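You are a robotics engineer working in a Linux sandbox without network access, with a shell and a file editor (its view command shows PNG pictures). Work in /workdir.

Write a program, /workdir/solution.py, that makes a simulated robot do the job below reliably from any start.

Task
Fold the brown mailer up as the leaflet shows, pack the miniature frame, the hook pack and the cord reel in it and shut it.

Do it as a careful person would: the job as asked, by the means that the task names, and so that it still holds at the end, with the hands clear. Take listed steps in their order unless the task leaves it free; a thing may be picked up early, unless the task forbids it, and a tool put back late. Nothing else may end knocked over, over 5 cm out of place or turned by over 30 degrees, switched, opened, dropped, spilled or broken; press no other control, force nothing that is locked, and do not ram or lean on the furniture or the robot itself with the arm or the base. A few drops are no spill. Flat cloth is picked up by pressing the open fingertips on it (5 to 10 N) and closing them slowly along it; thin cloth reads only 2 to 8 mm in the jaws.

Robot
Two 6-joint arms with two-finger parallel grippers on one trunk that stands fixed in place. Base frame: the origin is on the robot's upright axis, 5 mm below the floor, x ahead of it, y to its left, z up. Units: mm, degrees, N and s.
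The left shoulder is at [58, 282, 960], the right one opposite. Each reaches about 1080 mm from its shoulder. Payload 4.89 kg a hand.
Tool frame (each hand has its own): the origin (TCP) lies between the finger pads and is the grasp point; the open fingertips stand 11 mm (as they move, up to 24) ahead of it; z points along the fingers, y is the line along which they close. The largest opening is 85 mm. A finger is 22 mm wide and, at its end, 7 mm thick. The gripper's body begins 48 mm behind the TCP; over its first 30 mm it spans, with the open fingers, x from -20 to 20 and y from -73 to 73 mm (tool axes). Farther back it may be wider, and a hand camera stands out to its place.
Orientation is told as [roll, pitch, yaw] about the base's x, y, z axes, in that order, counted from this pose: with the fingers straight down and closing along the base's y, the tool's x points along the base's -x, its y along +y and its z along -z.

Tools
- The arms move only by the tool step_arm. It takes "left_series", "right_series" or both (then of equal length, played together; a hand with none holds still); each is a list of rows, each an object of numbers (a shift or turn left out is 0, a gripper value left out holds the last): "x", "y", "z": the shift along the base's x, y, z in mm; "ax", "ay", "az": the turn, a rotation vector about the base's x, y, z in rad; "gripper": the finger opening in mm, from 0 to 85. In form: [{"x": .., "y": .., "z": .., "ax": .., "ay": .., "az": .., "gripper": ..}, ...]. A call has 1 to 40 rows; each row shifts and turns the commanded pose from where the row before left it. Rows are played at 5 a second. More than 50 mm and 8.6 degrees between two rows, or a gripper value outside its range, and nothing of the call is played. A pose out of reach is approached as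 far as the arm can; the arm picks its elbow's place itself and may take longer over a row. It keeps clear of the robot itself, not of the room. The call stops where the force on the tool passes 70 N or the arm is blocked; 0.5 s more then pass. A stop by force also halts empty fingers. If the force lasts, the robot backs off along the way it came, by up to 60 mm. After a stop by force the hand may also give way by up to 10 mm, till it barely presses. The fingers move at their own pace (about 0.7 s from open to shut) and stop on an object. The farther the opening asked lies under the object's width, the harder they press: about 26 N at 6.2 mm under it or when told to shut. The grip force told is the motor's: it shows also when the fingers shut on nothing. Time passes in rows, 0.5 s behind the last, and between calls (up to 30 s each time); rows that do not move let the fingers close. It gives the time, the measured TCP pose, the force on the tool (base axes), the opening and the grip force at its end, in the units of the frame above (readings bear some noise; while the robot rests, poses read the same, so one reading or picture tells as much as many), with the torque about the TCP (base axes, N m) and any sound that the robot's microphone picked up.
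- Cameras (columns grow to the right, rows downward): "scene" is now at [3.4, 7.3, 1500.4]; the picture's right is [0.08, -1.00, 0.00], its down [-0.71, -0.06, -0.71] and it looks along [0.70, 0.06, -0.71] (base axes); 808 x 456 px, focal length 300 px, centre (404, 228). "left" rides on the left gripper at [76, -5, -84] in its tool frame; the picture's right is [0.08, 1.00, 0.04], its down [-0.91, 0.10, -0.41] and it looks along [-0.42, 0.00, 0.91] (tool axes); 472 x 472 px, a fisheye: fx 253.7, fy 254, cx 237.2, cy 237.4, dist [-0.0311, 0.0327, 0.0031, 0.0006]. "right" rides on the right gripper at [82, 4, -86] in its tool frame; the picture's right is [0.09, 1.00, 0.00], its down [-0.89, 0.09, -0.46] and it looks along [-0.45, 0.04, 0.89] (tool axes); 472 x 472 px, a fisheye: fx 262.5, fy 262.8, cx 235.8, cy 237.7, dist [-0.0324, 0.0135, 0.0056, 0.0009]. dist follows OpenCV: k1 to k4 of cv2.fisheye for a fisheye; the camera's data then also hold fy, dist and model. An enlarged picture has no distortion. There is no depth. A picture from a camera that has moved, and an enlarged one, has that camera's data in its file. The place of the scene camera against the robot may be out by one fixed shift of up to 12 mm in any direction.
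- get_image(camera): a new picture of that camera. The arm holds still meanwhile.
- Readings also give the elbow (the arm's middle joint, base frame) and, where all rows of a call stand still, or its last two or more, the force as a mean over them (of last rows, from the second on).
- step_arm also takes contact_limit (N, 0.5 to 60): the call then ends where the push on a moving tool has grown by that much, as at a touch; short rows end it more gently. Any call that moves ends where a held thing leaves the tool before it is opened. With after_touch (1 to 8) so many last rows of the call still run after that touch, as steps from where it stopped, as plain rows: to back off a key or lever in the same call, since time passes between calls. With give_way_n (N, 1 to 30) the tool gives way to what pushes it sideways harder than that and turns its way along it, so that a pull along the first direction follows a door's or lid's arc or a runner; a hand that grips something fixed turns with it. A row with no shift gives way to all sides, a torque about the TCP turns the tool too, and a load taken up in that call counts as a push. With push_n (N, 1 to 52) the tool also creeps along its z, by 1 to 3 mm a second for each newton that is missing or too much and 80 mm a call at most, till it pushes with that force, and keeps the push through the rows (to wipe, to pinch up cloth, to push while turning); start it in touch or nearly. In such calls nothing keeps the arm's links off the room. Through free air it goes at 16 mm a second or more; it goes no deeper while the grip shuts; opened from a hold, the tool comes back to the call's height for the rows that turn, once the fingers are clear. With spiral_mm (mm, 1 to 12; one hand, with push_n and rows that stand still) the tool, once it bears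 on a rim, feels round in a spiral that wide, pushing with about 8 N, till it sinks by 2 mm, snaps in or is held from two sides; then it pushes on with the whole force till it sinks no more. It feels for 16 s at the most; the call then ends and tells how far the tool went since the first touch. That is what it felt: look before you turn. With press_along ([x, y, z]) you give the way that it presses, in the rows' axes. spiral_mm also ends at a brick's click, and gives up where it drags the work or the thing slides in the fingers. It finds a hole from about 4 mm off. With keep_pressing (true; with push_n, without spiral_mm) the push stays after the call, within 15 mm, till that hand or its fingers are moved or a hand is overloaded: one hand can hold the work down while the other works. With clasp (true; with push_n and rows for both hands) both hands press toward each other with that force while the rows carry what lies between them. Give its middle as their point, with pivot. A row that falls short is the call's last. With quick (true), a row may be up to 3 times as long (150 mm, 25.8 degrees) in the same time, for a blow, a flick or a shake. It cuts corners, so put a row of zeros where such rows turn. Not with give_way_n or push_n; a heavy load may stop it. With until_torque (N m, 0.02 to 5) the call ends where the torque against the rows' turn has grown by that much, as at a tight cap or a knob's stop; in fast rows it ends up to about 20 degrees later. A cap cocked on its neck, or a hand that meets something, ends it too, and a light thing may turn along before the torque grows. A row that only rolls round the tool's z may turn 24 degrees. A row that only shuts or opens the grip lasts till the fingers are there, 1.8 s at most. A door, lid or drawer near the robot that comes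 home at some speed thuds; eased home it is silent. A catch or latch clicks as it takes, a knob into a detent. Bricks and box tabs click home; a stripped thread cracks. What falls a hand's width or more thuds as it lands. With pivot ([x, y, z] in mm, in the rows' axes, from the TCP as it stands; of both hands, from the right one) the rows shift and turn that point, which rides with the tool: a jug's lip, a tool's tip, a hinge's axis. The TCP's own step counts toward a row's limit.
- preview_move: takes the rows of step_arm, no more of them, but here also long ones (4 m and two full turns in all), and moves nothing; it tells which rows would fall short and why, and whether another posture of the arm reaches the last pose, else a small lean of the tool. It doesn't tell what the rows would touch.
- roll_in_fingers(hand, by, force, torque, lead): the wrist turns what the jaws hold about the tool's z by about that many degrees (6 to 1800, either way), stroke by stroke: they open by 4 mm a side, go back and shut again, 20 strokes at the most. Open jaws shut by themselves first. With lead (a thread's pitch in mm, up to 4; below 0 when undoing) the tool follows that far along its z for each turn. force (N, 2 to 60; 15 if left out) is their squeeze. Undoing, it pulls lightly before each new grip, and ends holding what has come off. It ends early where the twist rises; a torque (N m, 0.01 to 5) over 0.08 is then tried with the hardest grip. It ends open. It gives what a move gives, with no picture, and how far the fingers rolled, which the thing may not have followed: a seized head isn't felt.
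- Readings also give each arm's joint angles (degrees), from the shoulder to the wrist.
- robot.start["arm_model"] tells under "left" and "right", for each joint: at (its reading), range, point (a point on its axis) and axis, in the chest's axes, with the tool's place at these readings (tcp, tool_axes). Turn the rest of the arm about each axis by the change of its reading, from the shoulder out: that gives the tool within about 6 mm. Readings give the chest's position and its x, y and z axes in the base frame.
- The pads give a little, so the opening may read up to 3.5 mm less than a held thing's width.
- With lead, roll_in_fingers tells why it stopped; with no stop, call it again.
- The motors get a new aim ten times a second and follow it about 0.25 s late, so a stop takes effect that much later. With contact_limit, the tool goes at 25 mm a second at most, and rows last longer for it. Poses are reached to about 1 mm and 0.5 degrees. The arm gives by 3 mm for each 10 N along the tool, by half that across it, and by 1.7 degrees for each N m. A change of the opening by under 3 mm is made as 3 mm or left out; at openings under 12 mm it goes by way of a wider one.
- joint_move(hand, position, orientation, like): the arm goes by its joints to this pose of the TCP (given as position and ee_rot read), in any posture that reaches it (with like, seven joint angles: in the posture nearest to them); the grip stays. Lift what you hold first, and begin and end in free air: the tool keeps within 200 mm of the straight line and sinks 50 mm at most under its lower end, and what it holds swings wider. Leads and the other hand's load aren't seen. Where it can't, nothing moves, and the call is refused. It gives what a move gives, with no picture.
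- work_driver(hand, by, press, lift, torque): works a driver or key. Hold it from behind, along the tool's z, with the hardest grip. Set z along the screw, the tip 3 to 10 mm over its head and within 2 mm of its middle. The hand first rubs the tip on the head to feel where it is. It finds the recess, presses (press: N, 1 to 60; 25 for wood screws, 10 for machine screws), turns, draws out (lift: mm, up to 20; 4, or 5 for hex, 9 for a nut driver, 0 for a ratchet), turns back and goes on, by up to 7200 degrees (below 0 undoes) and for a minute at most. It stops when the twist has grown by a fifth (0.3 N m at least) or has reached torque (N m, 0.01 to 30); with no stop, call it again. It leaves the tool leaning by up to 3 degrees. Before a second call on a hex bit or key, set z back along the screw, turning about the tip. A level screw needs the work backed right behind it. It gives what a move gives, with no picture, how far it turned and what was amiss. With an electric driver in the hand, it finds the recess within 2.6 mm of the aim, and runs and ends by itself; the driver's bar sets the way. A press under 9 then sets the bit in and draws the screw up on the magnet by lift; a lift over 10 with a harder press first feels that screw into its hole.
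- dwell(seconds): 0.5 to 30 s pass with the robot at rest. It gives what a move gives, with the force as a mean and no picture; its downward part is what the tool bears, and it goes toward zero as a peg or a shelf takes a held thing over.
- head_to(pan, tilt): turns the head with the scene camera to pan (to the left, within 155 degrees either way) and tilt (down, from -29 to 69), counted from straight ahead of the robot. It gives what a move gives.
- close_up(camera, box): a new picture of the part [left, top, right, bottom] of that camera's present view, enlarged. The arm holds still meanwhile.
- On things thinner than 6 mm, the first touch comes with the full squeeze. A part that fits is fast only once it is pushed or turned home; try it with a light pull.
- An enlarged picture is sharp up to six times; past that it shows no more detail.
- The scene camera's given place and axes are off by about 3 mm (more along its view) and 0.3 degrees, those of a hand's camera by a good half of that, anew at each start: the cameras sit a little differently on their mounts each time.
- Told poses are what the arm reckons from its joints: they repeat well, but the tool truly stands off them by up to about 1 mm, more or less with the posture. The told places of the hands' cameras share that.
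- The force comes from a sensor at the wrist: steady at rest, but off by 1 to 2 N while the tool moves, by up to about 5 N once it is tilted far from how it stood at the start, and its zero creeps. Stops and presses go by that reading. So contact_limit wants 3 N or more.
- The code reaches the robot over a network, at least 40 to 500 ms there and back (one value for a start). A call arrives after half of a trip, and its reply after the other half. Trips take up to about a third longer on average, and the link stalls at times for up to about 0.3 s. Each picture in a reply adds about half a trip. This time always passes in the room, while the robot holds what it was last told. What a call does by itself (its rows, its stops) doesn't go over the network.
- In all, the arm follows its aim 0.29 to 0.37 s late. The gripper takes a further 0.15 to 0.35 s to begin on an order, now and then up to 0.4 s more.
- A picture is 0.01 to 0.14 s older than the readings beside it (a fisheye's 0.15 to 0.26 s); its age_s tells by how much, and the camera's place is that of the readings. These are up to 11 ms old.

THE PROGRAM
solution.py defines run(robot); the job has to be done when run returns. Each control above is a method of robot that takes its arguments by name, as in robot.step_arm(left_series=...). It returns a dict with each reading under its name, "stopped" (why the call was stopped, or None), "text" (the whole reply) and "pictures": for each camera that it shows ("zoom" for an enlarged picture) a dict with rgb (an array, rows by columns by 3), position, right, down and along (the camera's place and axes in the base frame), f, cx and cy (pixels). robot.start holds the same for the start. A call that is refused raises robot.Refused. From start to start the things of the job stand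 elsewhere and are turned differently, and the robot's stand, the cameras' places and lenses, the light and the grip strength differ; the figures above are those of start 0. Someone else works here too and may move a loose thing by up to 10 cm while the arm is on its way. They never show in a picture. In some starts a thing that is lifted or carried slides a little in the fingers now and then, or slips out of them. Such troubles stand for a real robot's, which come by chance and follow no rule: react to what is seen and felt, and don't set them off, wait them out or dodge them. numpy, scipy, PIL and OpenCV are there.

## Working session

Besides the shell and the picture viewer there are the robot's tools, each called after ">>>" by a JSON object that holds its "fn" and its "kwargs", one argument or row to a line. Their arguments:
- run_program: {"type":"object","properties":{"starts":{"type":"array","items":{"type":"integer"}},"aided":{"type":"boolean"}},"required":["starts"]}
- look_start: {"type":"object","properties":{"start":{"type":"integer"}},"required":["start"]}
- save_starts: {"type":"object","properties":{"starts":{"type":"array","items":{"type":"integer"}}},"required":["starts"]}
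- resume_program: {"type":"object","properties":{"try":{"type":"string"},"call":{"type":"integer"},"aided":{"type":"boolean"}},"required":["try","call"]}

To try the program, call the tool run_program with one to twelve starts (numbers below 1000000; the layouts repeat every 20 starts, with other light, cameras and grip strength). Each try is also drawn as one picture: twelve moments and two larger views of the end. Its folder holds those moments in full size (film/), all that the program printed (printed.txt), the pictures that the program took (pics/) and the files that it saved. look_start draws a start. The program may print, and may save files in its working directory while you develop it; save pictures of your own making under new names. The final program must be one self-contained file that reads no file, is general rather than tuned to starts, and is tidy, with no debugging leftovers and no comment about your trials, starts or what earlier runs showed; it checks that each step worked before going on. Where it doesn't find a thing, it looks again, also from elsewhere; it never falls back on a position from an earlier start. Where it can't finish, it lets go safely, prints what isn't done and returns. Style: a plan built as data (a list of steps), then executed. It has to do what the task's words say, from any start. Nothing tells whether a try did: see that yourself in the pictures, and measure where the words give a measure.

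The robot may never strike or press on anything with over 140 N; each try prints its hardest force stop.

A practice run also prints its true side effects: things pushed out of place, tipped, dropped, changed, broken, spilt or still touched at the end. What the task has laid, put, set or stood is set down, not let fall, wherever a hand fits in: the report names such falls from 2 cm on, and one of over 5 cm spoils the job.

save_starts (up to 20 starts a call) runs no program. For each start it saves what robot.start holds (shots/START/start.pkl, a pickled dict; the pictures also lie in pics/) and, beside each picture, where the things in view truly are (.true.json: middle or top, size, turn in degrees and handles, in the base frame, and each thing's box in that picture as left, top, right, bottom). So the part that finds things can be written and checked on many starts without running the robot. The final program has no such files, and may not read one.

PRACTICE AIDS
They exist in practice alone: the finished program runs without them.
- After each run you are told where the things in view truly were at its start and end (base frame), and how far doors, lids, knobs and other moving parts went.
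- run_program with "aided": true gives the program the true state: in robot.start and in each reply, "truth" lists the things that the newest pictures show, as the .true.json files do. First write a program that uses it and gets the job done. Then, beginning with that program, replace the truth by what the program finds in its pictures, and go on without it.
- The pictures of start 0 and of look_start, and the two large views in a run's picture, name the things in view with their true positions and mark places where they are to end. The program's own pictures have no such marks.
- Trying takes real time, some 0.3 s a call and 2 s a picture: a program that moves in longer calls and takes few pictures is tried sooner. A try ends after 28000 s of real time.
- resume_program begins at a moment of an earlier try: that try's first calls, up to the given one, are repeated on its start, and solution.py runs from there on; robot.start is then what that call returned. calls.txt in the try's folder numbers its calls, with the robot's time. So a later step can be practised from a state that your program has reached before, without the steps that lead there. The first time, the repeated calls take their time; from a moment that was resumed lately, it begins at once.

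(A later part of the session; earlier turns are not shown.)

View /workdir/dev/scenes0.png

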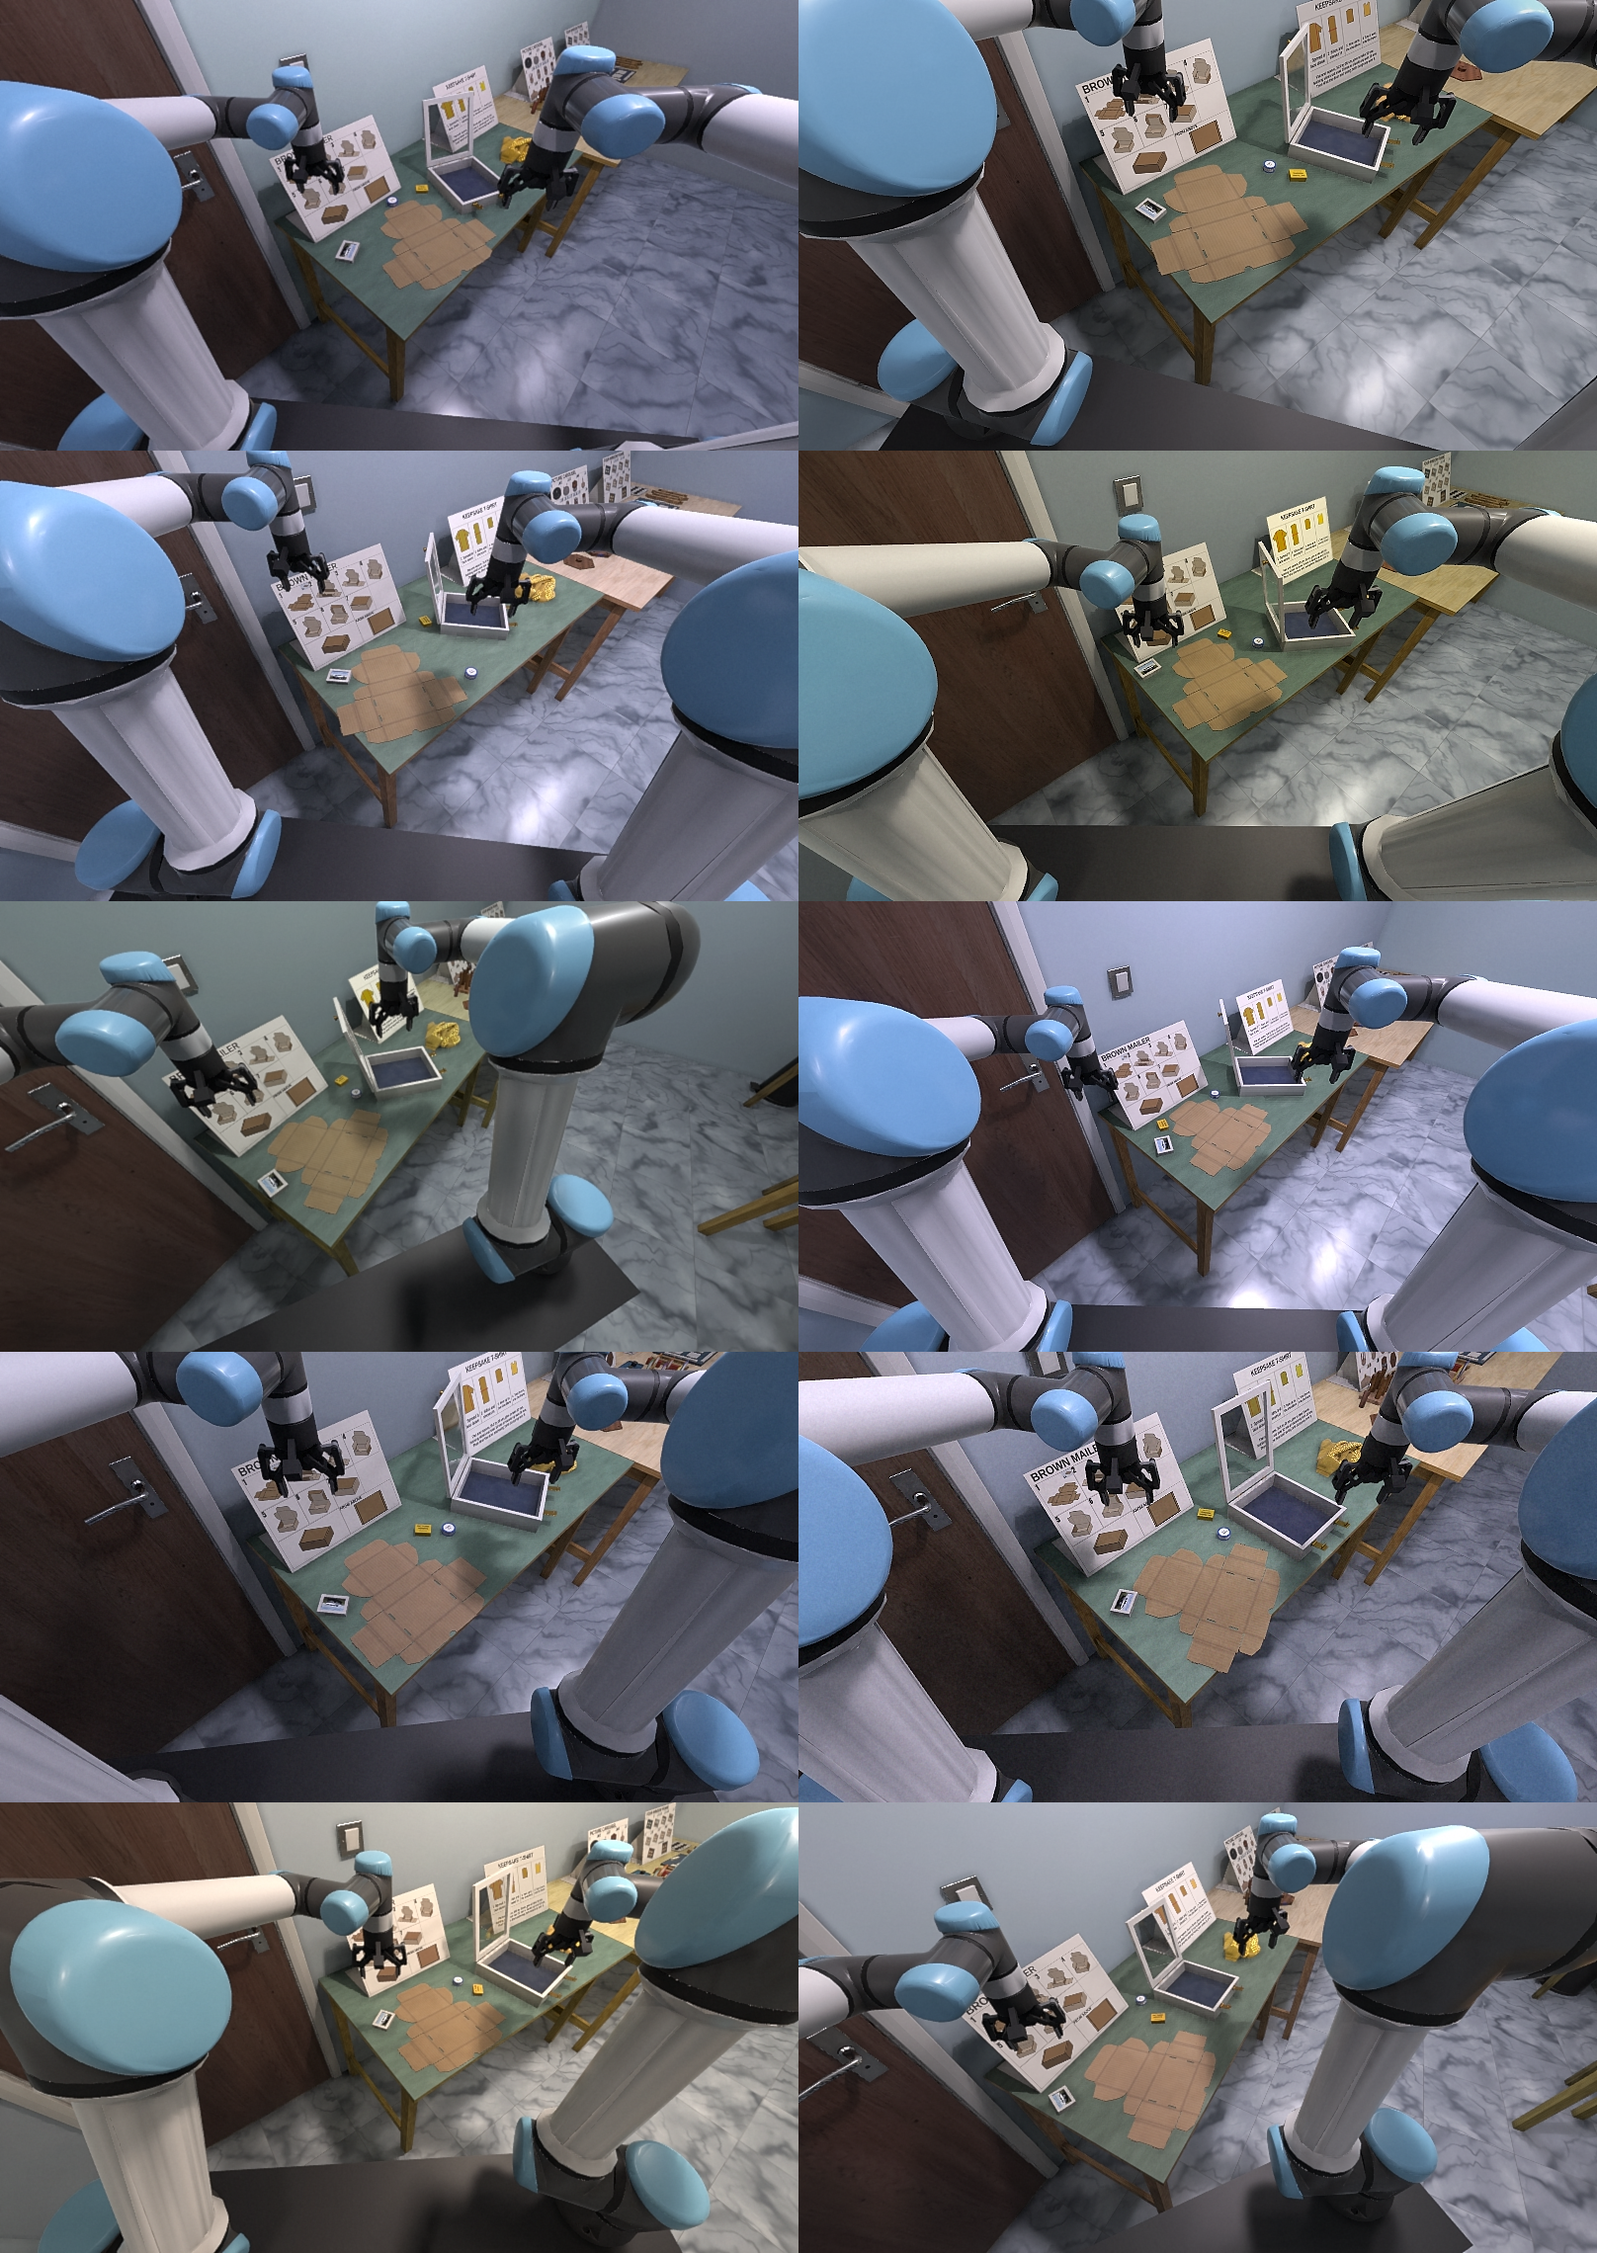

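View /workdir/dev/scenes1.png

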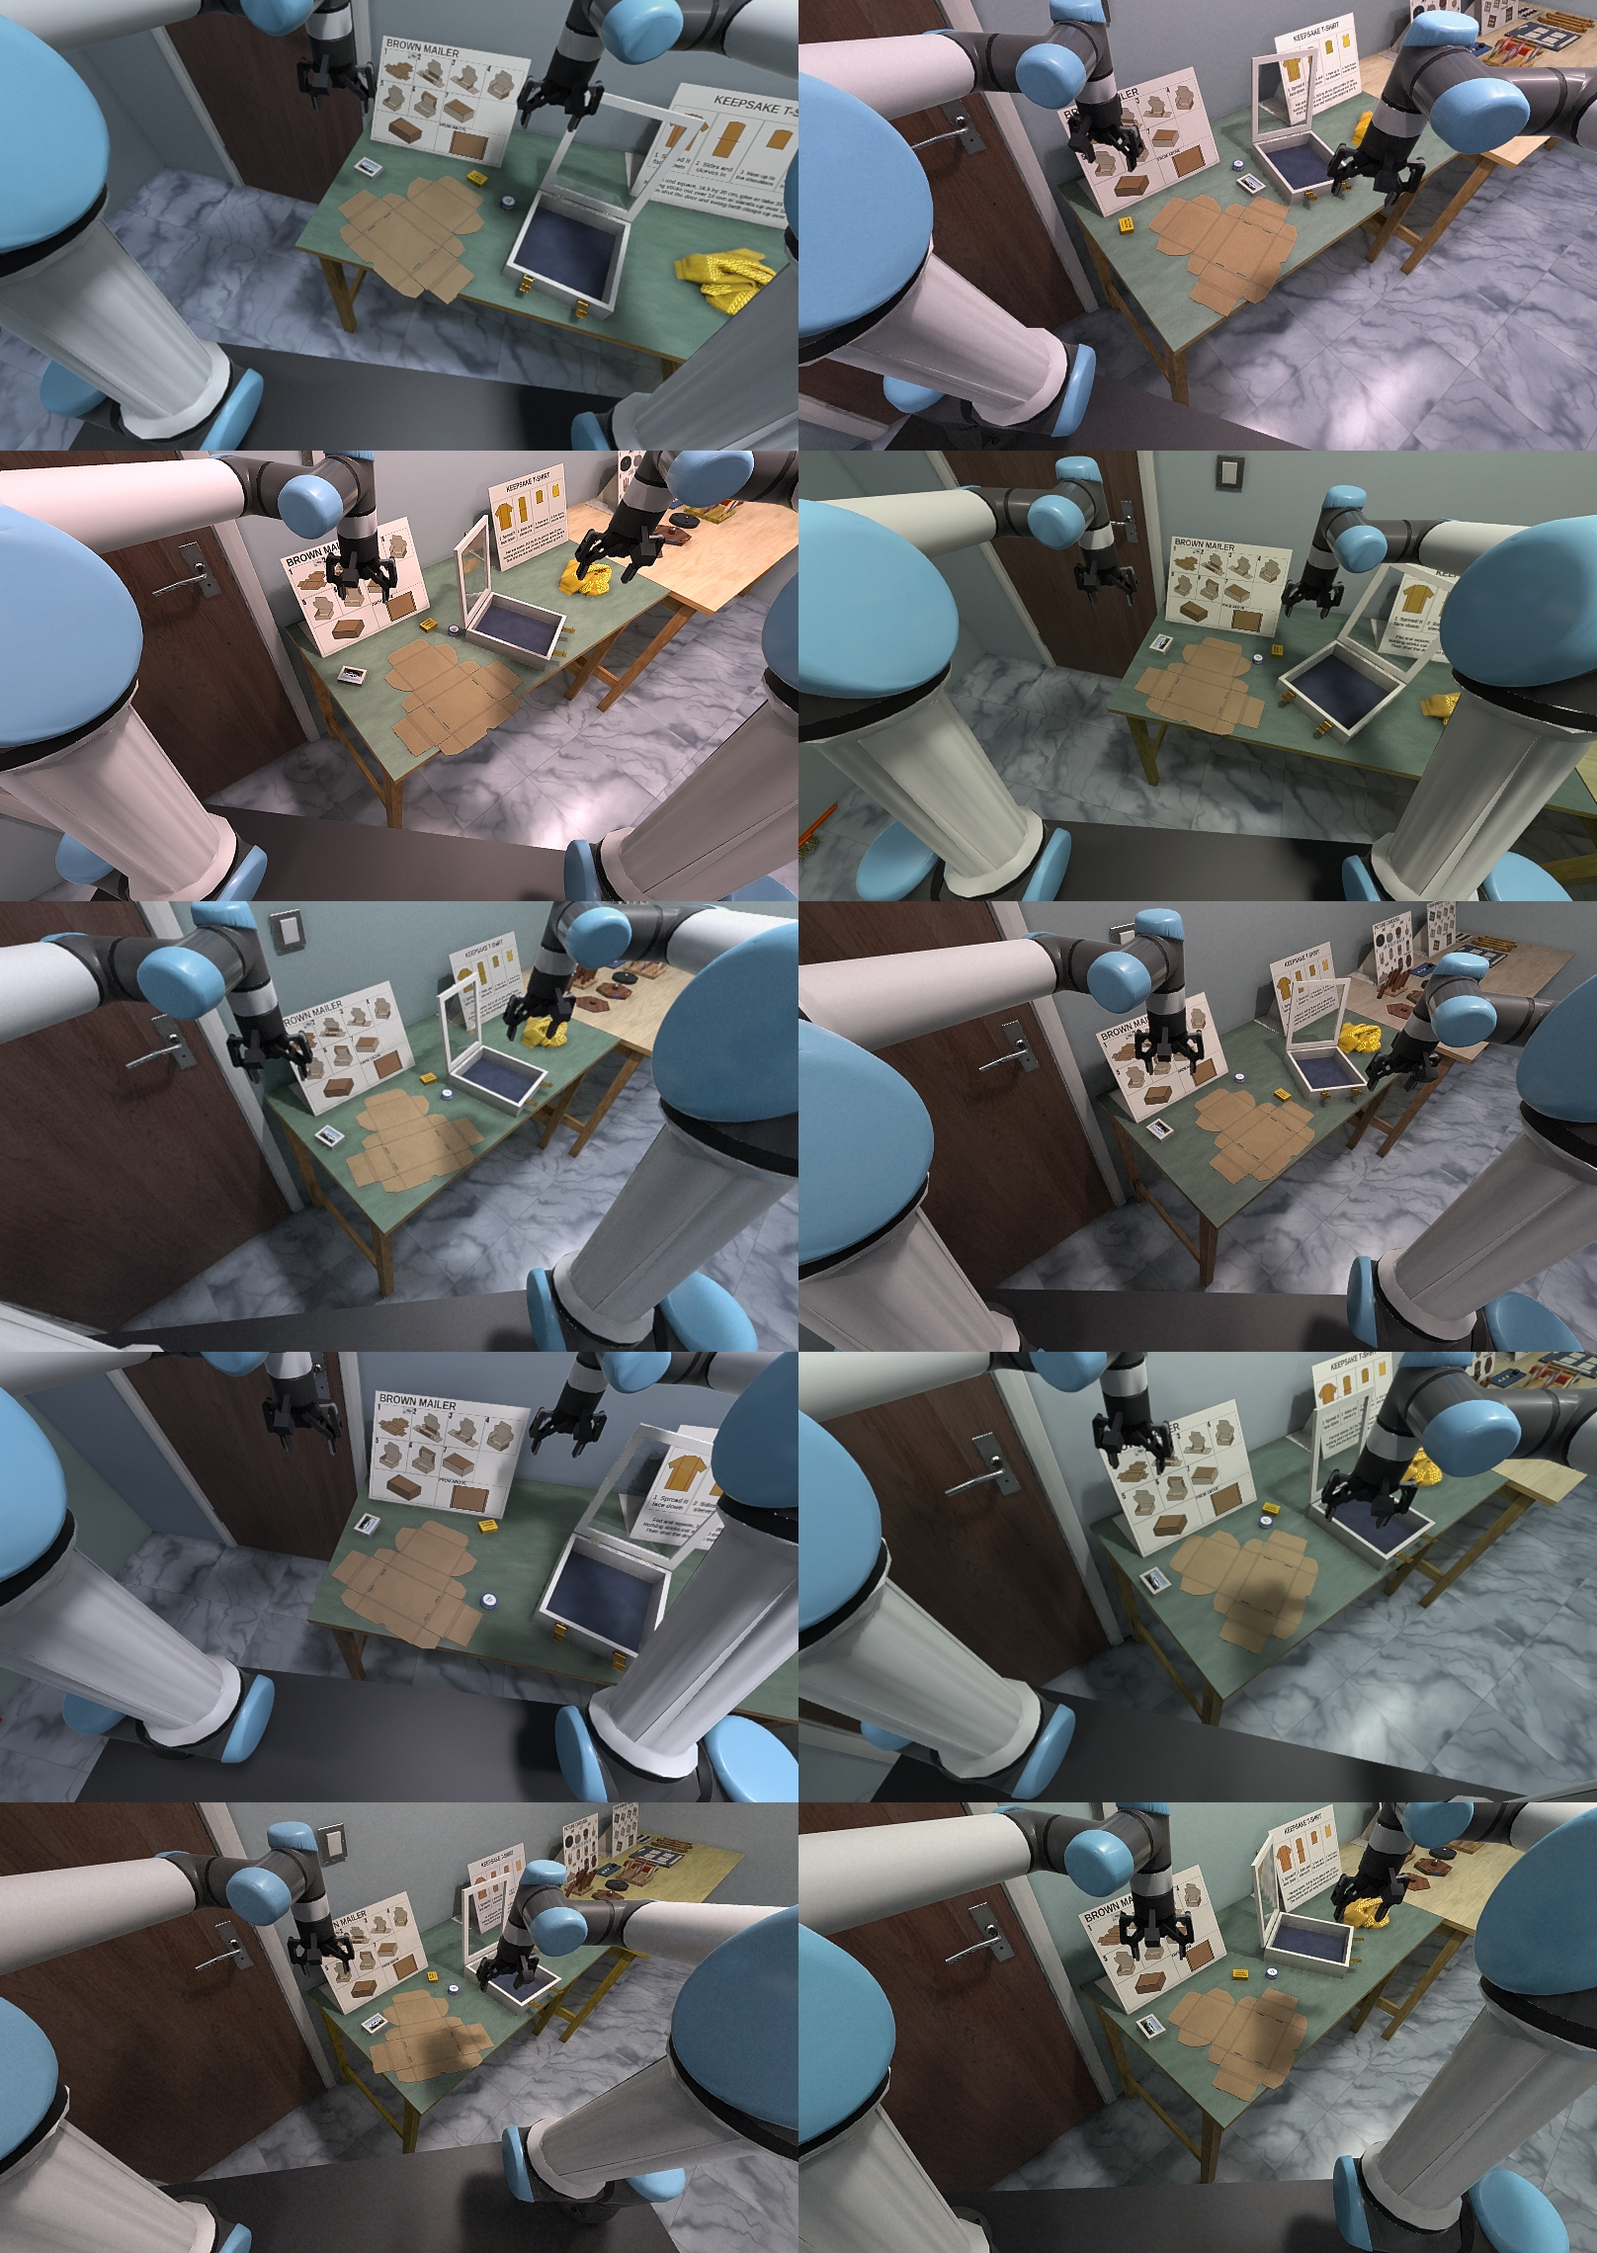

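```bash
cd /workdir && python3 -c "
import json,glob,pickle
for s in range(20):
    T={}
    for f in glob.glob(f'shots/{s}/pics/*.true.json'):
        for t in json.load(open(f))['things']: T[t['name']]=t
    st=pickle.load(open(f'shots/{s}/start.pkl','rb'))
    print('==',s,st['left_position'],st['right_position'],st['head pan, tilt'])
    for n,t in T.items():
        if 'size' in t: print('   ',n,t.get('centre',t.get('top')),t['size'],t['yaw'],t.get('tilt'))
    print('   ',[n.replace('brown mailer ','') for n in T if 'size' not in T[n]])
"
```

```text
== 0 [615.2, 279.5, 1001.3] [512.0, -227.6, 1072.0] [4.6, 45.0]
    brown mailer [646.0, -76.0, 747.0] [176.0, 113.0, 3.0] -53.0 0
    miniature frame [610.0, 229.0, 753.0] [77.0, 56.0, 17.0] 172.0 0
    brown mailer inside [650.0, -74.0, 748.0] [132.0, 86.0] -53.0 None
    hook pack [958.0, -2.0, 754.0] [47.0, 34.0, 17.0] 97.0 0
    cord reel [869.0, 109.0, 755.0] [42.0, 42.0, 19.0] -75.0 0
    mailer leaflet [866.0, 290.0, 878.0] [420.0, 193.0, 265.0] -39.0 0
    ['left lid wing', 'left back ear', 'left inner wall', 'front wall', 'right front ear', 'left wall top', 'left outer wall', 'light switch rocker', 'left front ear', 'right outer wall']
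== 1 [602.5, 289.2, 1038.3] [638.5, -191.9, 1048.0] [14.7, 51.2]
    brown mailer [544.0, 87.0, 748.0] [176.0, 113.0, 3.0] -55.0 0
    miniature frame [568.0, 310.0, 755.0] [68.0, 50.0, 16.0] 67.0 0
    brown mailer inside [547.0, 89.0, 750.0] [132.0, 86.0] -55.0 None
    hook pack [803.0, -60.0, 756.0] [46.0, 33.0, 18.0] 104.0 0
    cord reel [820.0, 24.0, 756.0] [37.0, 37.0, 19.0] -29.0 0
    mailer leaflet [832.0, 350.0, 880.0] [420.0, 193.0, 265.0] -38.0 0
    ['left lid wing', 'left back ear', 'lid', 'tuck flap', 'right inner wall', 'back wall', 'left wall top', 'left outer wall', 'left inner wall', 'right wall top']
== 2 [654.1, 326.1, 1062.9] [640.7, -168.6, 1033.3] [6.1, 48.5]
    brown mailer [530.0, 49.0, 751.0] [176.0, 113.0, 3.0] -65.0 0
    miniature frame [613.0, 271.0, 757.0] [72.0, 53.0, 16.0] -90.0 0
    brown mailer inside [534.0, 51.0, 752.0] [132.0, 86.0] -65.0 None
    hook pack [934.0, -1.0, 758.0] [47.0, 34.0, 17.0] -151.0 0
    cord reel [673.0, -167.0, 758.0] [41.0, 41.0, 18.0] 129.0 0
    mailer leaflet [852.0, 287.0, 882.0] [420.0, 193.0, 265.0] -43.0 0
    ['light switch rocker', 'right inner wall', 'right wall top', 'right outer wall', 'right back ear', 'right front ear', 'left lid wing', 'right lid wing', 'left back ear', 'door lever']
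== 3 [549.7, 110.5, 985.0] [533.1, -312.5, 1062.3] [0.4, 49.0]
    brown mailer [584.0, -111.0, 741.0] [176.0, 113.0, 3.0] -58.0 0
    miniature frame [672.0, 177.0, 748.0] [79.0, 57.0, 17.0] -51.0 0
    brown mailer inside [587.0, -109.0, 742.0] [132.0, 86.0] -58.0 None
    hook pack [856.0, -100.0, 748.0] [46.0, 33.0, 17.0] -119.0 0
    cord reel [808.0, -225.0, 749.0] [43.0, 43.0, 19.0] 140.0 0
    ['left inner wall', 'left back ear', 'left wall top', 'left outer wall', 'left lid wing', 'left front ear', 'back wall', 'lid', 'right front ear', 'right wall top', 'tuck flap']
== 4 [541.6, 145.0, 1044.8] [678.7, -315.4, 1050.1] [-23.7, 49.8]
    brown mailer [530.0, -78.0, 738.0] [176.0, 113.0, 3.0] -40.0 0
    miniature frame [511.0, 159.0, 745.0] [78.0, 57.0, 17.0] 23.0 0
    brown mailer inside [533.0, -75.0, 740.0] [132.0, 86.0] -40.0 None
    hook pack [887.0, -161.0, 746.0] [47.0, 34.0, 18.0] -60.0 0
    cord reel [789.0, -192.0, 746.0] [42.0, 42.0, 19.0] 148.0 0
    box frame [822.0, -404.0, 764.0] [235.0, 267.0, 53.0] -7.0 0
    ['box frame door', 'left lid wing', 'left back ear', 'lid', 'right inner wall', 'tuck flap', 'right wall top', 'back wall', 'right front ear', 'left wall top']
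== 5 [646.4, 321.5, 993.3] [634.8, -299.7, 1071.4] [1.2, 43.8]
    brown mailer [736.0, -110.0, 746.0] [176.0, 113.0, 3.0] -36.0 0
    miniature frame [672.0, 143.0, 753.0] [76.0, 55.0, 17.0] 18.0 0
    brown mailer inside [738.0, -107.0, 747.0] [132.0, 86.0] -36.0 None
    hook pack [779.0, 159.0, 752.0] [47.0, 34.0, 17.0] -157.0 0
    cord reel [980.0, -50.0, 753.0] [41.0, 41.0, 18.0] 81.0 0
    mailer leaflet [971.0, 192.0, 877.0] [420.0, 193.0, 265.0] -43.0 0
    ['door lever', 'front wall', 'right front ear', 'left lid wing', 'left front ear', 'left back ear', 'right outer wall', 'right wall top', 'tuck flap', 'left outer wall']
== 6 [549.6, 110.3, 1062.6] [635.7, -400.1, 982.7] [-5.9, 52.9]
    brown mailer [463.0, -121.0, 734.0] [176.0, 113.0, 3.0] -55.0 0
    miniature frame [487.0, 110.0, 740.0] [74.0, 54.0, 16.0] 78.0 0
    brown mailer inside [467.0, -119.0, 735.0] [132.0, 86.0] -55.0 None
    hook pack [732.0, -161.0, 741.0] [48.0, 35.0, 17.0] -100.0 0
    cord reel [728.0, -239.0, 741.0] [43.0, 43.0, 17.0] -58.0 0
    box frame [862.0, -440.0, 760.0] [242.0, 276.0, 55.0] -27.0 0
    mailer leaflet [811.0, 116.0, 865.0] [420.0, 193.0, 265.0] -53.0 0
    ['left brass clasp', 'right inner wall', 'right wall top', 'right outer wall', 'left lid wing', 'right front ear', 'box frame door', 'right back ear', 'left back ear']
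== 7 [587.5, 126.0, 1002.1] [583.8, -389.7, 994.7] [-1.6, 52.2]
    brown mailer [496.0, -116.0, 736.0] [176.0, 113.0, 3.0] -23.0 0
    miniature frame [490.0, 167.0, 743.0] [70.0, 51.0, 18.0] 166.0 0
    brown mailer inside [497.0, -112.0, 737.0] [132.0, 86.0] -23.0 None
    hook pack [821.0, -62.0, 743.0] [50.0, 36.0, 17.0] 78.0 0
    cord reel [733.0, -113.0, 743.0] [42.0, 42.0, 17.0] 136.0 0
    mailer leaflet [795.0, 193.0, 867.0] [420.0, 193.0, 265.0] -46.0 0
    box frame [802.0, -313.0, 761.0] [242.0, 275.0, 55.0] -46.0 0
    ['left brass clasp', 'tuck flap', 'right brass clasp', 'lid', 'left lid wing', 'right lid wing', 'right front ear', 'back wall', 'left back ear']
== 8 [609.4, 7.8, 976.7] [620.2, -488.4, 983.9] [-3.5, 50.4]
    brown mailer [571.0, -232.0, 737.0] [176.0, 113.0, 3.0] -60.0 0
    miniature frame [636.0, 8.0, 744.0] [76.0, 55.0, 17.0] -25.0 0
    brown mailer inside [574.0, -230.0, 738.0] [132.0, 86.0] -60.0 None
    hook pack [770.0, -358.0, 744.0] [47.0, 34.0, 18.0] -9.0 0
    cord reel [826.0, -292.0, 744.0] [41.0, 41.0, 17.0] 123.0 0
    ['left brass clasp', 'left lid wing', 'left back ear', 'right inner wall', 'right wall top', 'right front ear', 'left inner wall', 'left wall top', 'right outer wall', 'left outer wall', 'lid']
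== 9 [545.9, 127.0, 995.3] [601.7, -463.1, 1056.9] [-22.9, 46.2]
    brown mailer [493.0, -158.0, 736.0] [176.0, 113.0, 3.0] -40.0 0
    miniature frame [549.0, 151.0, 743.0] [69.0, 50.0, 17.0] 18.0 0
    brown mailer inside [496.0, -155.0, 738.0] [132.0, 86.0] -40.0 None
    hook pack [756.0, -198.0, 744.0] [48.0, 35.0, 18.0] -108.0 0
    cord reel [875.0, -167.0, 744.0] [39.0, 39.0, 19.0] -25.0 0
    mailer leaflet [808.0, 107.0, 868.0] [420.0, 193.0, 265.0] -51.0 0
    ['left lid wing', 'left brass clasp', 'tuck flap', 'lid', 'left back ear', 'right brass clasp', 'back wall', 'left wall top', 'left outer wall', 'left inner wall']
== 10 [578.3, 203.2, 1058.2] [614.4, -217.2, 1034.3] [7.1, 53.6]
    brown mailer [492.0, 68.0, 733.0] [176.0, 113.0, 3.0] -128.0 0
    miniature frame [732.0, 197.0, 741.0] [71.0, 52.0, 17.0] -119.0 0
    brown mailer inside [495.0, 65.0, 735.0] [132.0, 86.0] -128.0 None
    hook pack [731.0, -125.0, 741.0] [50.0, 36.0, 17.0] 54.0 0
    cord reel [650.0, -210.0, 741.0] [41.0, 41.0, 18.0] 144.0 0
    box frame [503.0, -342.0, 758.0] [234.0, 266.0, 53.0] -112.0 0
    ['box frame door', 'right lid wing', 'left inner wall', 'left wall top', 'left outer wall', 'left front ear', 'tuck flap', 'left back ear', 'left brass clasp', 'lid']
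== 11 [502.6, 375.2, 1025.3] [547.3, -120.4, 1035.7] [17.7, 48.5]
    brown mailer [584.0, 81.0, 750.0] [176.0, 113.0, 3.0] -12.0 0
    miniature frame [823.0, 116.0, 757.0] [75.0, 55.0, 17.0] -125.0 0
    brown mailer inside [585.0, 85.0, 752.0] [132.0, 86.0] -12.0 None
    hook pack [553.0, 406.0, 758.0] [46.0, 33.0, 18.0] -145.0 0
    cord reel [901.0, 174.0, 758.0] [38.0, 38.0, 19.0] -48.0 0
    mailer leaflet [793.0, 437.0, 881.0] [420.0, 193.0, 265.0] -35.0 0
    ['left lid wing', 'tuck flap', 'front wall', 'lid', 'right front ear', 'left front ear', 'left back ear', 'left brass clasp', 'back wall', 'right outer wall']
== 12 [571.8, 159.1, 1038.3] [652.4, -352.4, 1077.7] [6.8, 51.5]
    brown mailer [519.0, -98.0, 739.0] [176.0, 113.0, 3.0] -47.0 0
    miniature frame [572.0, 218.0, 746.0] [73.0, 54.0, 17.0] 83.0 0
    brown mailer inside [522.0, -95.0, 741.0] [132.0, 86.0] -47.0 None
    hook pack [816.0, 12.0, 746.0] [50.0, 36.0, 17.0] -41.0 0
    cord reel [799.0, -72.0, 747.0] [38.0, 38.0, 18.0] 148.0 0
    mailer leaflet [846.0, 233.0, 871.0] [420.0, 193.0, 265.0] -48.0 0
    ['left brass clasp', 'left lid wing', 'left back ear', 'tuck flap', 'lid', 'right brass clasp', 'back wall', 'right inner wall', 'left wall top', 'left inner wall']
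== 13 [629.3, 267.0, 1037.7] [675.7, -245.1, 986.4] [3.8, 49.4]
    brown mailer [557.0, 41.0, 748.0] [176.0, 113.0, 3.0] -107.0 0
    miniature frame [771.0, 186.0, 755.0] [78.0, 57.0, 18.0] -20.0 0
    brown mailer inside [561.0, 39.0, 749.0] [132.0, 86.0] -107.0 None
    hook pack [763.0, -223.0, 755.0] [48.0, 35.0, 17.0] -7.0 0
    cord reel [719.0, -153.0, 755.0] [37.0, 37.0, 17.0] -114.0 0
    box frame [597.0, -388.0, 774.0] [248.0, 283.0, 56.0] -139.0 0
    ['left brass clasp', 'right lid wing', 'box frame door', 'right back ear', 'left inner wall', 'left wall top', 'right brass clasp', 'left outer wall', 'right inner wall', 'right wall top']
== 14 [531.2, 177.7, 1072.5] [629.1, -381.6, 1074.8] [-5.4, 47.7]
    brown mailer [568.0, -121.0, 751.0] [176.0, 113.0, 3.0] -71.0 0
    miniature frame [633.0, 131.0, 758.0] [73.0, 53.0, 17.0] -134.0 0
    brown mailer inside [572.0, -120.0, 752.0] [132.0, 86.0] -71.0 None
    hook pack [871.0, -199.0, 758.0] [48.0, 35.0, 18.0] 114.0 0
    cord reel [783.0, -249.0, 759.0] [39.0, 39.0, 19.0] -164.0 0
    box frame [832.0, -434.0, 775.0] [223.0, 254.0, 50.0] -45.0 0
    ['left brass clasp', 'right inner wall', 'right wall top', 'left inner wall', 'right outer wall', 'left wall top', 'box frame door', 'right front ear', 'left back ear', 'left outer wall']
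== 15 [555.1, 78.4, 1059.2] [591.6, -461.7, 983.3] [0.8, 48.3]
    brown mailer [623.0, -192.0, 742.0] [176.0, 113.0, 3.0] -47.0 0
    miniature frame [644.0, 143.0, 749.0] [74.0, 54.0, 17.0] 45.0 0
    brown mailer inside [626.0, -189.0, 744.0] [132.0, 86.0] -47.0 None
    hook pack [815.0, -276.0, 749.0] [49.0, 35.0, 17.0] 38.0 0
    cord reel [909.0, -132.0, 750.0] [41.0, 41.0, 18.0] 105.0 0
    ['right front ear', 'left brass clasp', 'right brass clasp', 'right inner wall', 'right wall top', 'front wall', 'right outer wall', 'left back ear', 'left lid wing', 'left inner wall', 'left wall top']
== 16 [558.1, 259.1, 1052.9] [688.7, -280.6, 996.7] [6.6, 57.1]
    brown mailer [412.0, 44.0, 737.0] [176.0, 113.0, 3.0] -114.0 0
    miniature frame [632.0, 177.0, 744.0] [70.0, 51.0, 17.0] 160.0 0
    brown mailer inside [416.0, 42.0, 738.0] [132.0, 86.0] -114.0 None
    hook pack [666.0, -179.0, 744.0] [48.0, 34.0, 18.0] -70.0 0
    cord reel [411.0, -173.0, 745.0] [41.0, 41.0, 19.0] -42.0 0
    mailer leaflet [824.0, -26.0, 868.0] [420.0, 193.0, 265.0] -96.0 0
    box frame [446.0, -450.0, 763.0] [249.0, 283.0, 56.0] -115.0 0
    ['box frame door', 'left inner wall', 'left wall top', 'tuck flap', 'left outer wall', 'left back ear', 'right lid wing', 'left front ear', 'left lid wing']
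== 17 [545.6, 249.7, 1067.5] [530.5, -181.8, 1024.6] [11.7, 52.9]
    brown mailer [554.0, -61.0, 743.0] [176.0, 113.0, 3.0] -15.0 0
    miniature frame [495.0, 229.0, 750.0] [73.0, 53.0, 16.0] -132.0 0
    brown mailer inside [555.0, -57.0, 745.0] [132.0, 86.0] -15.0 None
    hook pack [837.0, -46.0, 751.0] [48.0, 34.0, 18.0] 76.0 0
    cord reel [778.0, -35.0, 750.0] [42.0, 42.0, 17.0] 37.0 0
    mailer leaflet [791.0, 215.0, 874.0] [420.0, 193.0, 265.0] -43.0 0
    ['front wall', 'right front ear', 'left front ear', 'right outer wall', 'left outer wall', 'right wall top', 'tuck flap', 'left wall top', 'back wall', 'right inner wall']
== 18 [551.3, 99.7, 1044.3] [506.8, -351.5, 981.9] [-7.2, 51.4]
    brown mailer [489.0, -182.0, 750.0] [176.0, 113.0, 3.0] -82.0 0
    miniature frame [601.0, -3.0, 758.0] [77.0, 56.0, 18.0] -54.0 0
    brown mailer inside [493.0, -181.0, 752.0] [132.0, 86.0] -82.0 None
    hook pack [818.0, -249.0, 758.0] [49.0, 35.0, 18.0] -1.0 0
    cord reel [736.0, -316.0, 758.0] [43.0, 43.0, 18.0] -96.0 0
    ['right inner wall', 'right wall top', 'right outer wall', 'right front ear', 'right back ear', 'right lid wing', 'front wall', 'back wall', 'left brass clasp', 'left inner wall', 'lid']
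== 19 [558.3, 51.0, 1043.7] [647.7, -397.3, 1067.9] [-2.3, 50.9]
    brown mailer [553.0, -205.0, 748.0] [176.0, 113.0, 3.0] -30.0 0
    miniature frame [594.0, 102.0, 755.0] [75.0, 55.0, 18.0] -147.0 0
    brown mailer inside [555.0, -201.0, 750.0] [132.0, 86.0] -30.0 None
    hook pack [808.0, -179.0, 755.0] [49.0, 35.0, 17.0] 85.0 0
    cord reel [811.0, -284.0, 755.0] [42.0, 42.0, 18.0] -166.0 0
    mailer leaflet [858.0, 76.0, 879.0] [420.0, 193.0, 265.0] -49.0 0
    ['left lid wing', 'tuck flap', 'lid', 'left back ear', 'right front ear', 'right inner wall', 'right wall top', 'right outer wall', 'back wall', 'front wall']
```

```bash
cd /workdir && cat > solution.py <<'EOF'
import numpy as np, pickle
def run(robot):
    print(dir(robot))
    print(robot.start.get('truth'))
    r=robot.close_up(camera='scene', box=[365,30,545,175])
    print(r['text']); print(r.keys())
    for b in ([370,35,460,100],[450,45,540,110],[370,80,460,160],[440,90,530,170],[325,160,500,310]):
        r=robot.close_up(camera='scene', box=b)
        print(r['pictures']['zoom']['rgb'].shape)
    print(r.get('truth'))
EOF
```

```text
(no output)
```

>>> {"fn": "run_program", "kwargs": {
  "starts": [16],
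  "aided": true
}}

```text
start 16: the program ran to its end; ended at 2 s after 6 calls; force stops 0; side effects: none; picture: runs/002_start16/film.png
truly, at the start (base frame, mm): brown mailer middle [412.0, 44.0, 737.0], turned -114.0 degrees; miniature frame middle [632.0, 177.0, 744.0], turned 160.0 degrees; brown mailer inside top [416.0, 42.0, 738.0], turned -114.0 degrees; hook pack middle [666.0, -179.0, 744.0], turned -70.0 degrees; cord reel middle [411.0, -173.0, 745.0], turned -42.0 degrees; box frame door middle [616.0, -531.0, 929.0], turned to 105.0 degrees (shut 0.0, open 105.0); brown mailer left inner wall middle [483.0, 203.0, 737.0], turned to 0.0 degrees (shut 90.0, open 0.0); mailer leaflet middle [824.0, -26.0, 868.0], turned -96.0 degrees; brown mailer left wall top middle [471.0, 176.0, 737.0], turned to 0.0 degrees (shut 90.0, open 0.0); brown mailer tuck flap middle [633.0, -56.0, 737.0], turned to -0.0 degrees (shut 90.0, open 0.0); brown mailer left outer wall middle [459.0, 149.0, 737.0], turned to -0.0 degrees (shut 90.0, open 0.0); brown mailer left back ear middle [531.0, 110.0, 737.0], turned to 0.0 degrees (shut 90.0, open 0.0); brown mailer right lid wing middle [523.0, -112.0, 737.0], turned to 0.0 degrees (shut 90.0, open 0.0); brown mailer left front ear middle [382.0, 177.0, 737.0], turned to -0.0 degrees (shut 90.0, open 0.0); brown mailer left lid wing middle [602.0, 63.0, 737.0], turned to 0.0 degrees (shut 90.0, open 0.0); box frame middle [446.0, -450.0, 763.0], turned -115.0 degrees
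truly, at the end (base frame, mm): brown mailer middle [412.0, 44.0, 737.0], turned -114.0 degrees; miniature frame middle [632.0, 177.0, 744.0], turned 160.0 degrees; brown mailer inside top [416.0, 42.0, 738.0], turned -114.0 degrees; hook pack middle [666.0, -179.0, 744.0], turned -70.0 degrees; cord reel middle [411.0, -173.0, 745.0], turned -42.0 degrees; box frame door middle [616.0, -531.0, 929.0], turned to 105.0 degrees (shut 0.0, open 105.0); brown mailer left inner wall middle [483.0, 203.0, 737.0], turned to 0.0 degrees (shut 90.0, open 0.0); mailer leaflet middle [824.0, -26.0, 868.0], turned -96.0 degrees; brown mailer left wall top middle [471.0, 176.0, 737.0], turned to 0.0 degrees (shut 90.0, open 0.0); brown mailer tuck flap middle [633.0, -56.0, 737.0], turned to -0.0 degrees (shut 90.0, open 0.0); brown mailer left outer wall middle [459.0, 149.0, 737.0], turned to -0.0 degrees (shut 90.0, open 0.0); brown mailer left back ear middle [531.0, 110.0, 737.0], turned to 0.0 degrees (shut 90.0, open 0.0); brown mailer right lid wing middle [523.0, -112.0, 737.0], turned to 0.0 degrees (shut 90.0, open 0.0); brown mailer left front ear middle [382.0, 177.0, 737.0], turned to -0.0 degrees (shut 90.0, open 0.0); brown mailer left lid wing middle [602.0, 63.0, 737.0], turned to 0.0 degrees (shut 90.0, open 0.0); box frame middle [446.0, -450.0, 763.0], turned -115.0 degrees
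truly, parts that move: box frame door turns from 0 (shut) to 105 (open) degrees: 105 at the start, 105 to 105 on the way, 105 at the end; brown mailer left inner wall turns from 90 (shut) to 0 (open) degrees: 0 at the start, 0 to 0 on the way, 0 at the end; brown mailer left wall top turns from 90 (shut) to 0 (open) degrees: 0 at the start, 0 to 0 on the way, 0 at the end; brown mailer tuck flap turns from 90 (shut) to 0 (open) degrees: -0 at the start, -0 to -0 on the way, -0 at the end; brown mailer left outer wall turns from 90 (shut) to 0 (open) degrees: -0 at the start, -0 to -0 on the way, -0 at the end; brown mailer left back ear turns from 90 (shut) to 0 (open) degrees: 0 at the start, 0 to 0 on the way, 0 at the end; brown mailer right lid wing turns from 90 (shut) to 0 (open) degrees: 0 at the start, 0 to 0 on the way, 0 at the end; brown mailer left front ear turns from 90 (shut) to 0 (open) degrees: -0 at the start, -0 to -0 on the way, -0 at the end
 'centre': [666.0, -179.0, 744.0], 'size': [48.0, 34.0, 18.0], 'yaw': -70.0, 'tilt': 0, 'foot_top_z': [735.0, 753.0]}, {'name': 'cord reel', 'centre': [411.0, -173.0, 745.0], 'size': [41.0, 41.0, 19.0], 'yaw': -42.0, 'tilt': 0, 'foot_top_z': [735.0, 754.0]}, {'name': 'box frame door', 'centre': [616.0, -531.0, 929.0], 'handles': [[664.0, -554.0, 1050.0]], 'moves': 'turns', 'axis': [0.43, 0.9, 0.0], 'pivot': [576.0, -512.0, 792.0], 'now': 105.0, 'shut_open': [0.0, 105.0]}, {'name': 'brown mailer left inner wall', 'centre': [483.0, 203.0, 737.0], 'handles': [[491.0, 219.0, 737.0]], 'moves': 'turns', 'axis': [0.91, -0.41, 0.0], 'pivot': [473.0, 179.0, 737.0], 'now': 0.0, 'shut_open': [90.0, 0.0]}, {'name': 'mailer leaflet', 'centre': [824.0, -26.0, 868.0], 'size': [420.0, 193.0, 265.0], 'yaw': -96.0, 'tilt': 0, 'foot_top_z':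 [735.0, 1001.0]}, {'name': 'brown mailer left wall top', 'centre': [471.0, 176.0, 737.0], 'moves': 'turns', 'axis': [0.91, -0.41, 0.0], 'pivot': [470.0, 173.0, 737.0], 'now': 0.0, 'shut_open': [90.0, 0.0]}, {'name': 'brown mailer tuck flap', 'centre': [633.0, -56.0, 737.0], 'handles': [[646.0, -62.0, 737.0]], 'moves': 'turns', 'axis': [-0.41, -0.91, 0.0], 'pivot': [612.0, -46.0, 737.0], 'now': -0.0, 'shut_open': [90.0, 0.0]}, {'name': 'brown mailer left outer wall', 'centre': [459.0, 149.0, 737.0], 'moves': 'turns', 'axis': [0.91, -0.41, 0.0], 'pivot': [448.0, 124.0, 737.0], 'now': -0.0, 'shut_open': [90.0, 0.0]}, {'name': 'brown mailer left back ear', 'centre': [531.0, 110.0, 737.0], 'handles': [[536.0, 130.0, 737.0]], 'moves': 'turns', 'axis': [0.91, -0.41, 0.0], 'pivot': [523.0, 87.0, 737.0], 'now': 0.0, 'shut_open': [90.0, 0.0]}, {'name': 'brown mailer right lid wing', 'centre': [523.0, -112.0, 737.0], 'handles': [[528.0, -132.0, 737.0]], 'moves': 'turns', 'axis': [-0.91, 0.41, 0.0], 'pivot': [529.0, -93.0, 737.0], 'now': 0.0, 'shut_open': [90.0, 0.0]}, {'name': 'brown mailer left front ear', 'centre': [382.0, 177.0, 737.0], 'handles': [[394.0, 194.0, 737.0]], 'moves': 'turns', 'axis': [0.91, -0.41, 0.0], 'pivot': [370.0, 156.0, 737.0], 'now': -0.0, 'shut_open': [90.0, 0.0]}, {'name': 'brown mailer left lid wing', 'centre': [602.0, 63.0, 737.0], 'handles': [[621.0, 74.0, 737.0]], 'moves': 'turns', 'axis': [0.91, -0.41, 0.0], 'pivot': [592.0, 47.0, 737.0], 'now': 0.0, 'shut_open': [90.0, 0.0]}, {'name': 'box frame', 'centre': [446.0, -450.0, 763.0], 'size': [249.0, 283.0, 56.0], 'yaw': -115.0, 'tilt': 0, 'foot_top_z': [735.0, 792.0]}]
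```

```bash
cd /workdir && ls -R runs/002_start16 && cut -c1-700 runs/002_start16/printed.txt && cat runs/002_start16/calls.txt; cat runs/002_start16/pics/001*.json | cut -c1-600
```

```text
runs/002_start16:
calls.txt
film
film.png
pics
printed.txt
solution.py

runs/002_start16/film:
00_0s.png
01_0s.png
02_0s.png
03_0s.png
04_0s.png
05_0s.png
06_2s.png
07_2s.png
08_2s.png
09_2s.png
10_2s.png
11_2s.png

runs/002_start16/pics:
000_left.json
000_left.png
000_right.json
000_right.png
000_scene.json
000_scene.png
001_zoom.json
001_zoom.png
002_zoom.json
002_zoom.png
003_zoom.json
003_zoom.png
004_zoom.json
004_zoom.png
005_zoom.json
005_zoom.png
006_zoom.json
006_zoom.png
['Refused', '__class__', '__copy__', '__deepcopy__', '__delattr__', '__dict__', '__dir__', '__doc__', '__eq__', '__firstlineno__', '__format__', '__ge__', '__getattr__', '__getattribute__', '__getstate__', '__gt__', '__hash__', '__init__', '__init_subclass__', '__le__', '__lt__', '__module__', '__ne__', '__new__', '__reduce__', '__reduce_ex__', '__repr__', '__setattr__', '__sizeof__', '__static_attributes__', '__str__', '__subclasshook__', '__weakref__', '_answer', '_n', 'start']
[{'name': 'brown mailer', 'centre': [412.0, 44.0, 737.0], 'size': [176.0, 113.0, 3.0], 'yaw': -114.0, 'tilt': 0, 'foot_top_z': [735.0, 738.0]}, {'name': 'miniature frame', 'centre': [632.0, 177.0, 744.0], 'size': [70.0, 51.0, 17.0], 'yaw': 160.0, 'tilt': 0, 'foot_top_z': [735.0, 752.0]}, {'name': 'brown mailer inside', 'top': [416.0, 42.0, 738.0], 'size': [132.0, 86.0], 'yaw': -114.0}, {'name': 'hook pack', 'centre': [666.0, -179.0, 744.0], 'size': [48.0, 34.0, 18.0], 'yaw': -70.0, 'tilt': 0, 'foot_top_z': [735.0, 753.0]}, {'name': 'cord reel', 'centre': [411.0, -173.0, 745.0], 'size': [41.0, 41.0, 19.0], 'yaw': -42.0, 'tilt': 0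, 'foot_top_z': [735.0, 754.0]}, {'name': 'box frame door', 'cen
3.14 times; it has an f, cx and cy of its own
dict_keys(['stopped', 'text', '3.14 times; it has an f, cx and cy of its own', 'truth', 'pictures'])
(456, 808, 3)
(456, 808, 3)
(456, 808, 3)
(456, 808, 3)
(456, 808, 3)
[{'name': 'brown mailer', 'centre': [412.0, 44.0, 737.0], 'size': [176.0, 113.0, 3.0], 'yaw': -114.0, 'tilt': 0, 'foot_top_z': [735.0, 738.0]}, {'name': 'miniature frame', 'centre': [632.0, 177.0, 744.0], 'size': [70.0, 51.0, 17.0], 'yaw': 160.0, 'tilt': 0, 'foot_top_z': [735.0, 752.0]}, {'name': 'brown mailer inside', 'top': [416.0, 42.0, 738.0], 'size': [132.0, 86.0], 'yaw': -114.0}, {'name': 'hook pack', 'centre': [666.0, -179.0, 744.0], 'size': [48.0, 34.0, 18.0], 'yaw': -70.0, 'tilt': 0, 'foot_top_z': [735.0, 753.0]}, {'name': 'cord reel', 'centre': [411.0, -173.0, 745.0], 'size': [41.0, 41.0, 19.0], 'yaw': -42.0, 'tilt': 0, 'foot_top_z': [735.0, 754.0]}, {'name': 'box frame door', 'cen
1 0.2 s close_up
2 0.5 s close_up
3 0.8 s close_up
4 1.0 s close_up
5 1.3 s close_up
6 1.6 s close_up
{"position": [-10.1, 8.8, 1482.9], "right": [0.115, -0.9934, 0.0], "down": [-0.834, -0.0965, -0.5433], "along": [0.5397, 0.0625, -0.8395], "f": 1028.7, "cx": 243.6, "cy": 622.7, "age_s": 0.03}
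```

View /workdir/runs/002_start16/pics/001_zoom.png

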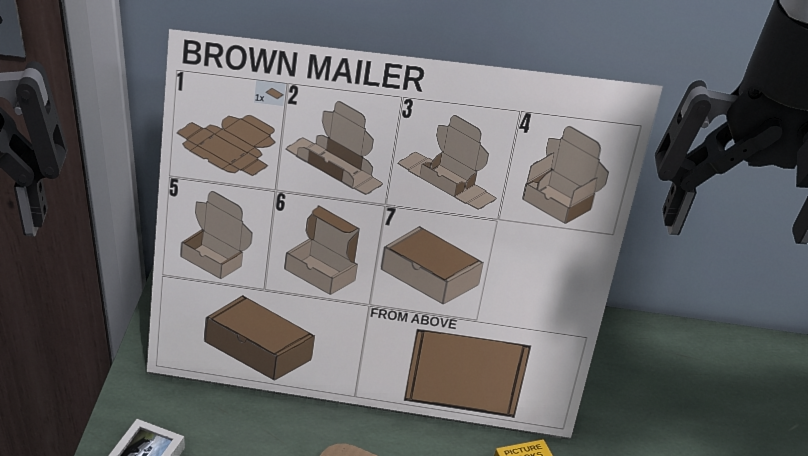

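```bash
cd /workdir && python3 -c "
from PIL import Image
W=Image.new('RGB',(808*2,456*2))
for i in range(4):
    W.paste(Image.open(f'runs/002_start16/pics/00{i+2}_zoom.png'),((i%2)*808,(i//2)*456))
W.save('dev/leaf.png')"
```

```text
(no output)
```

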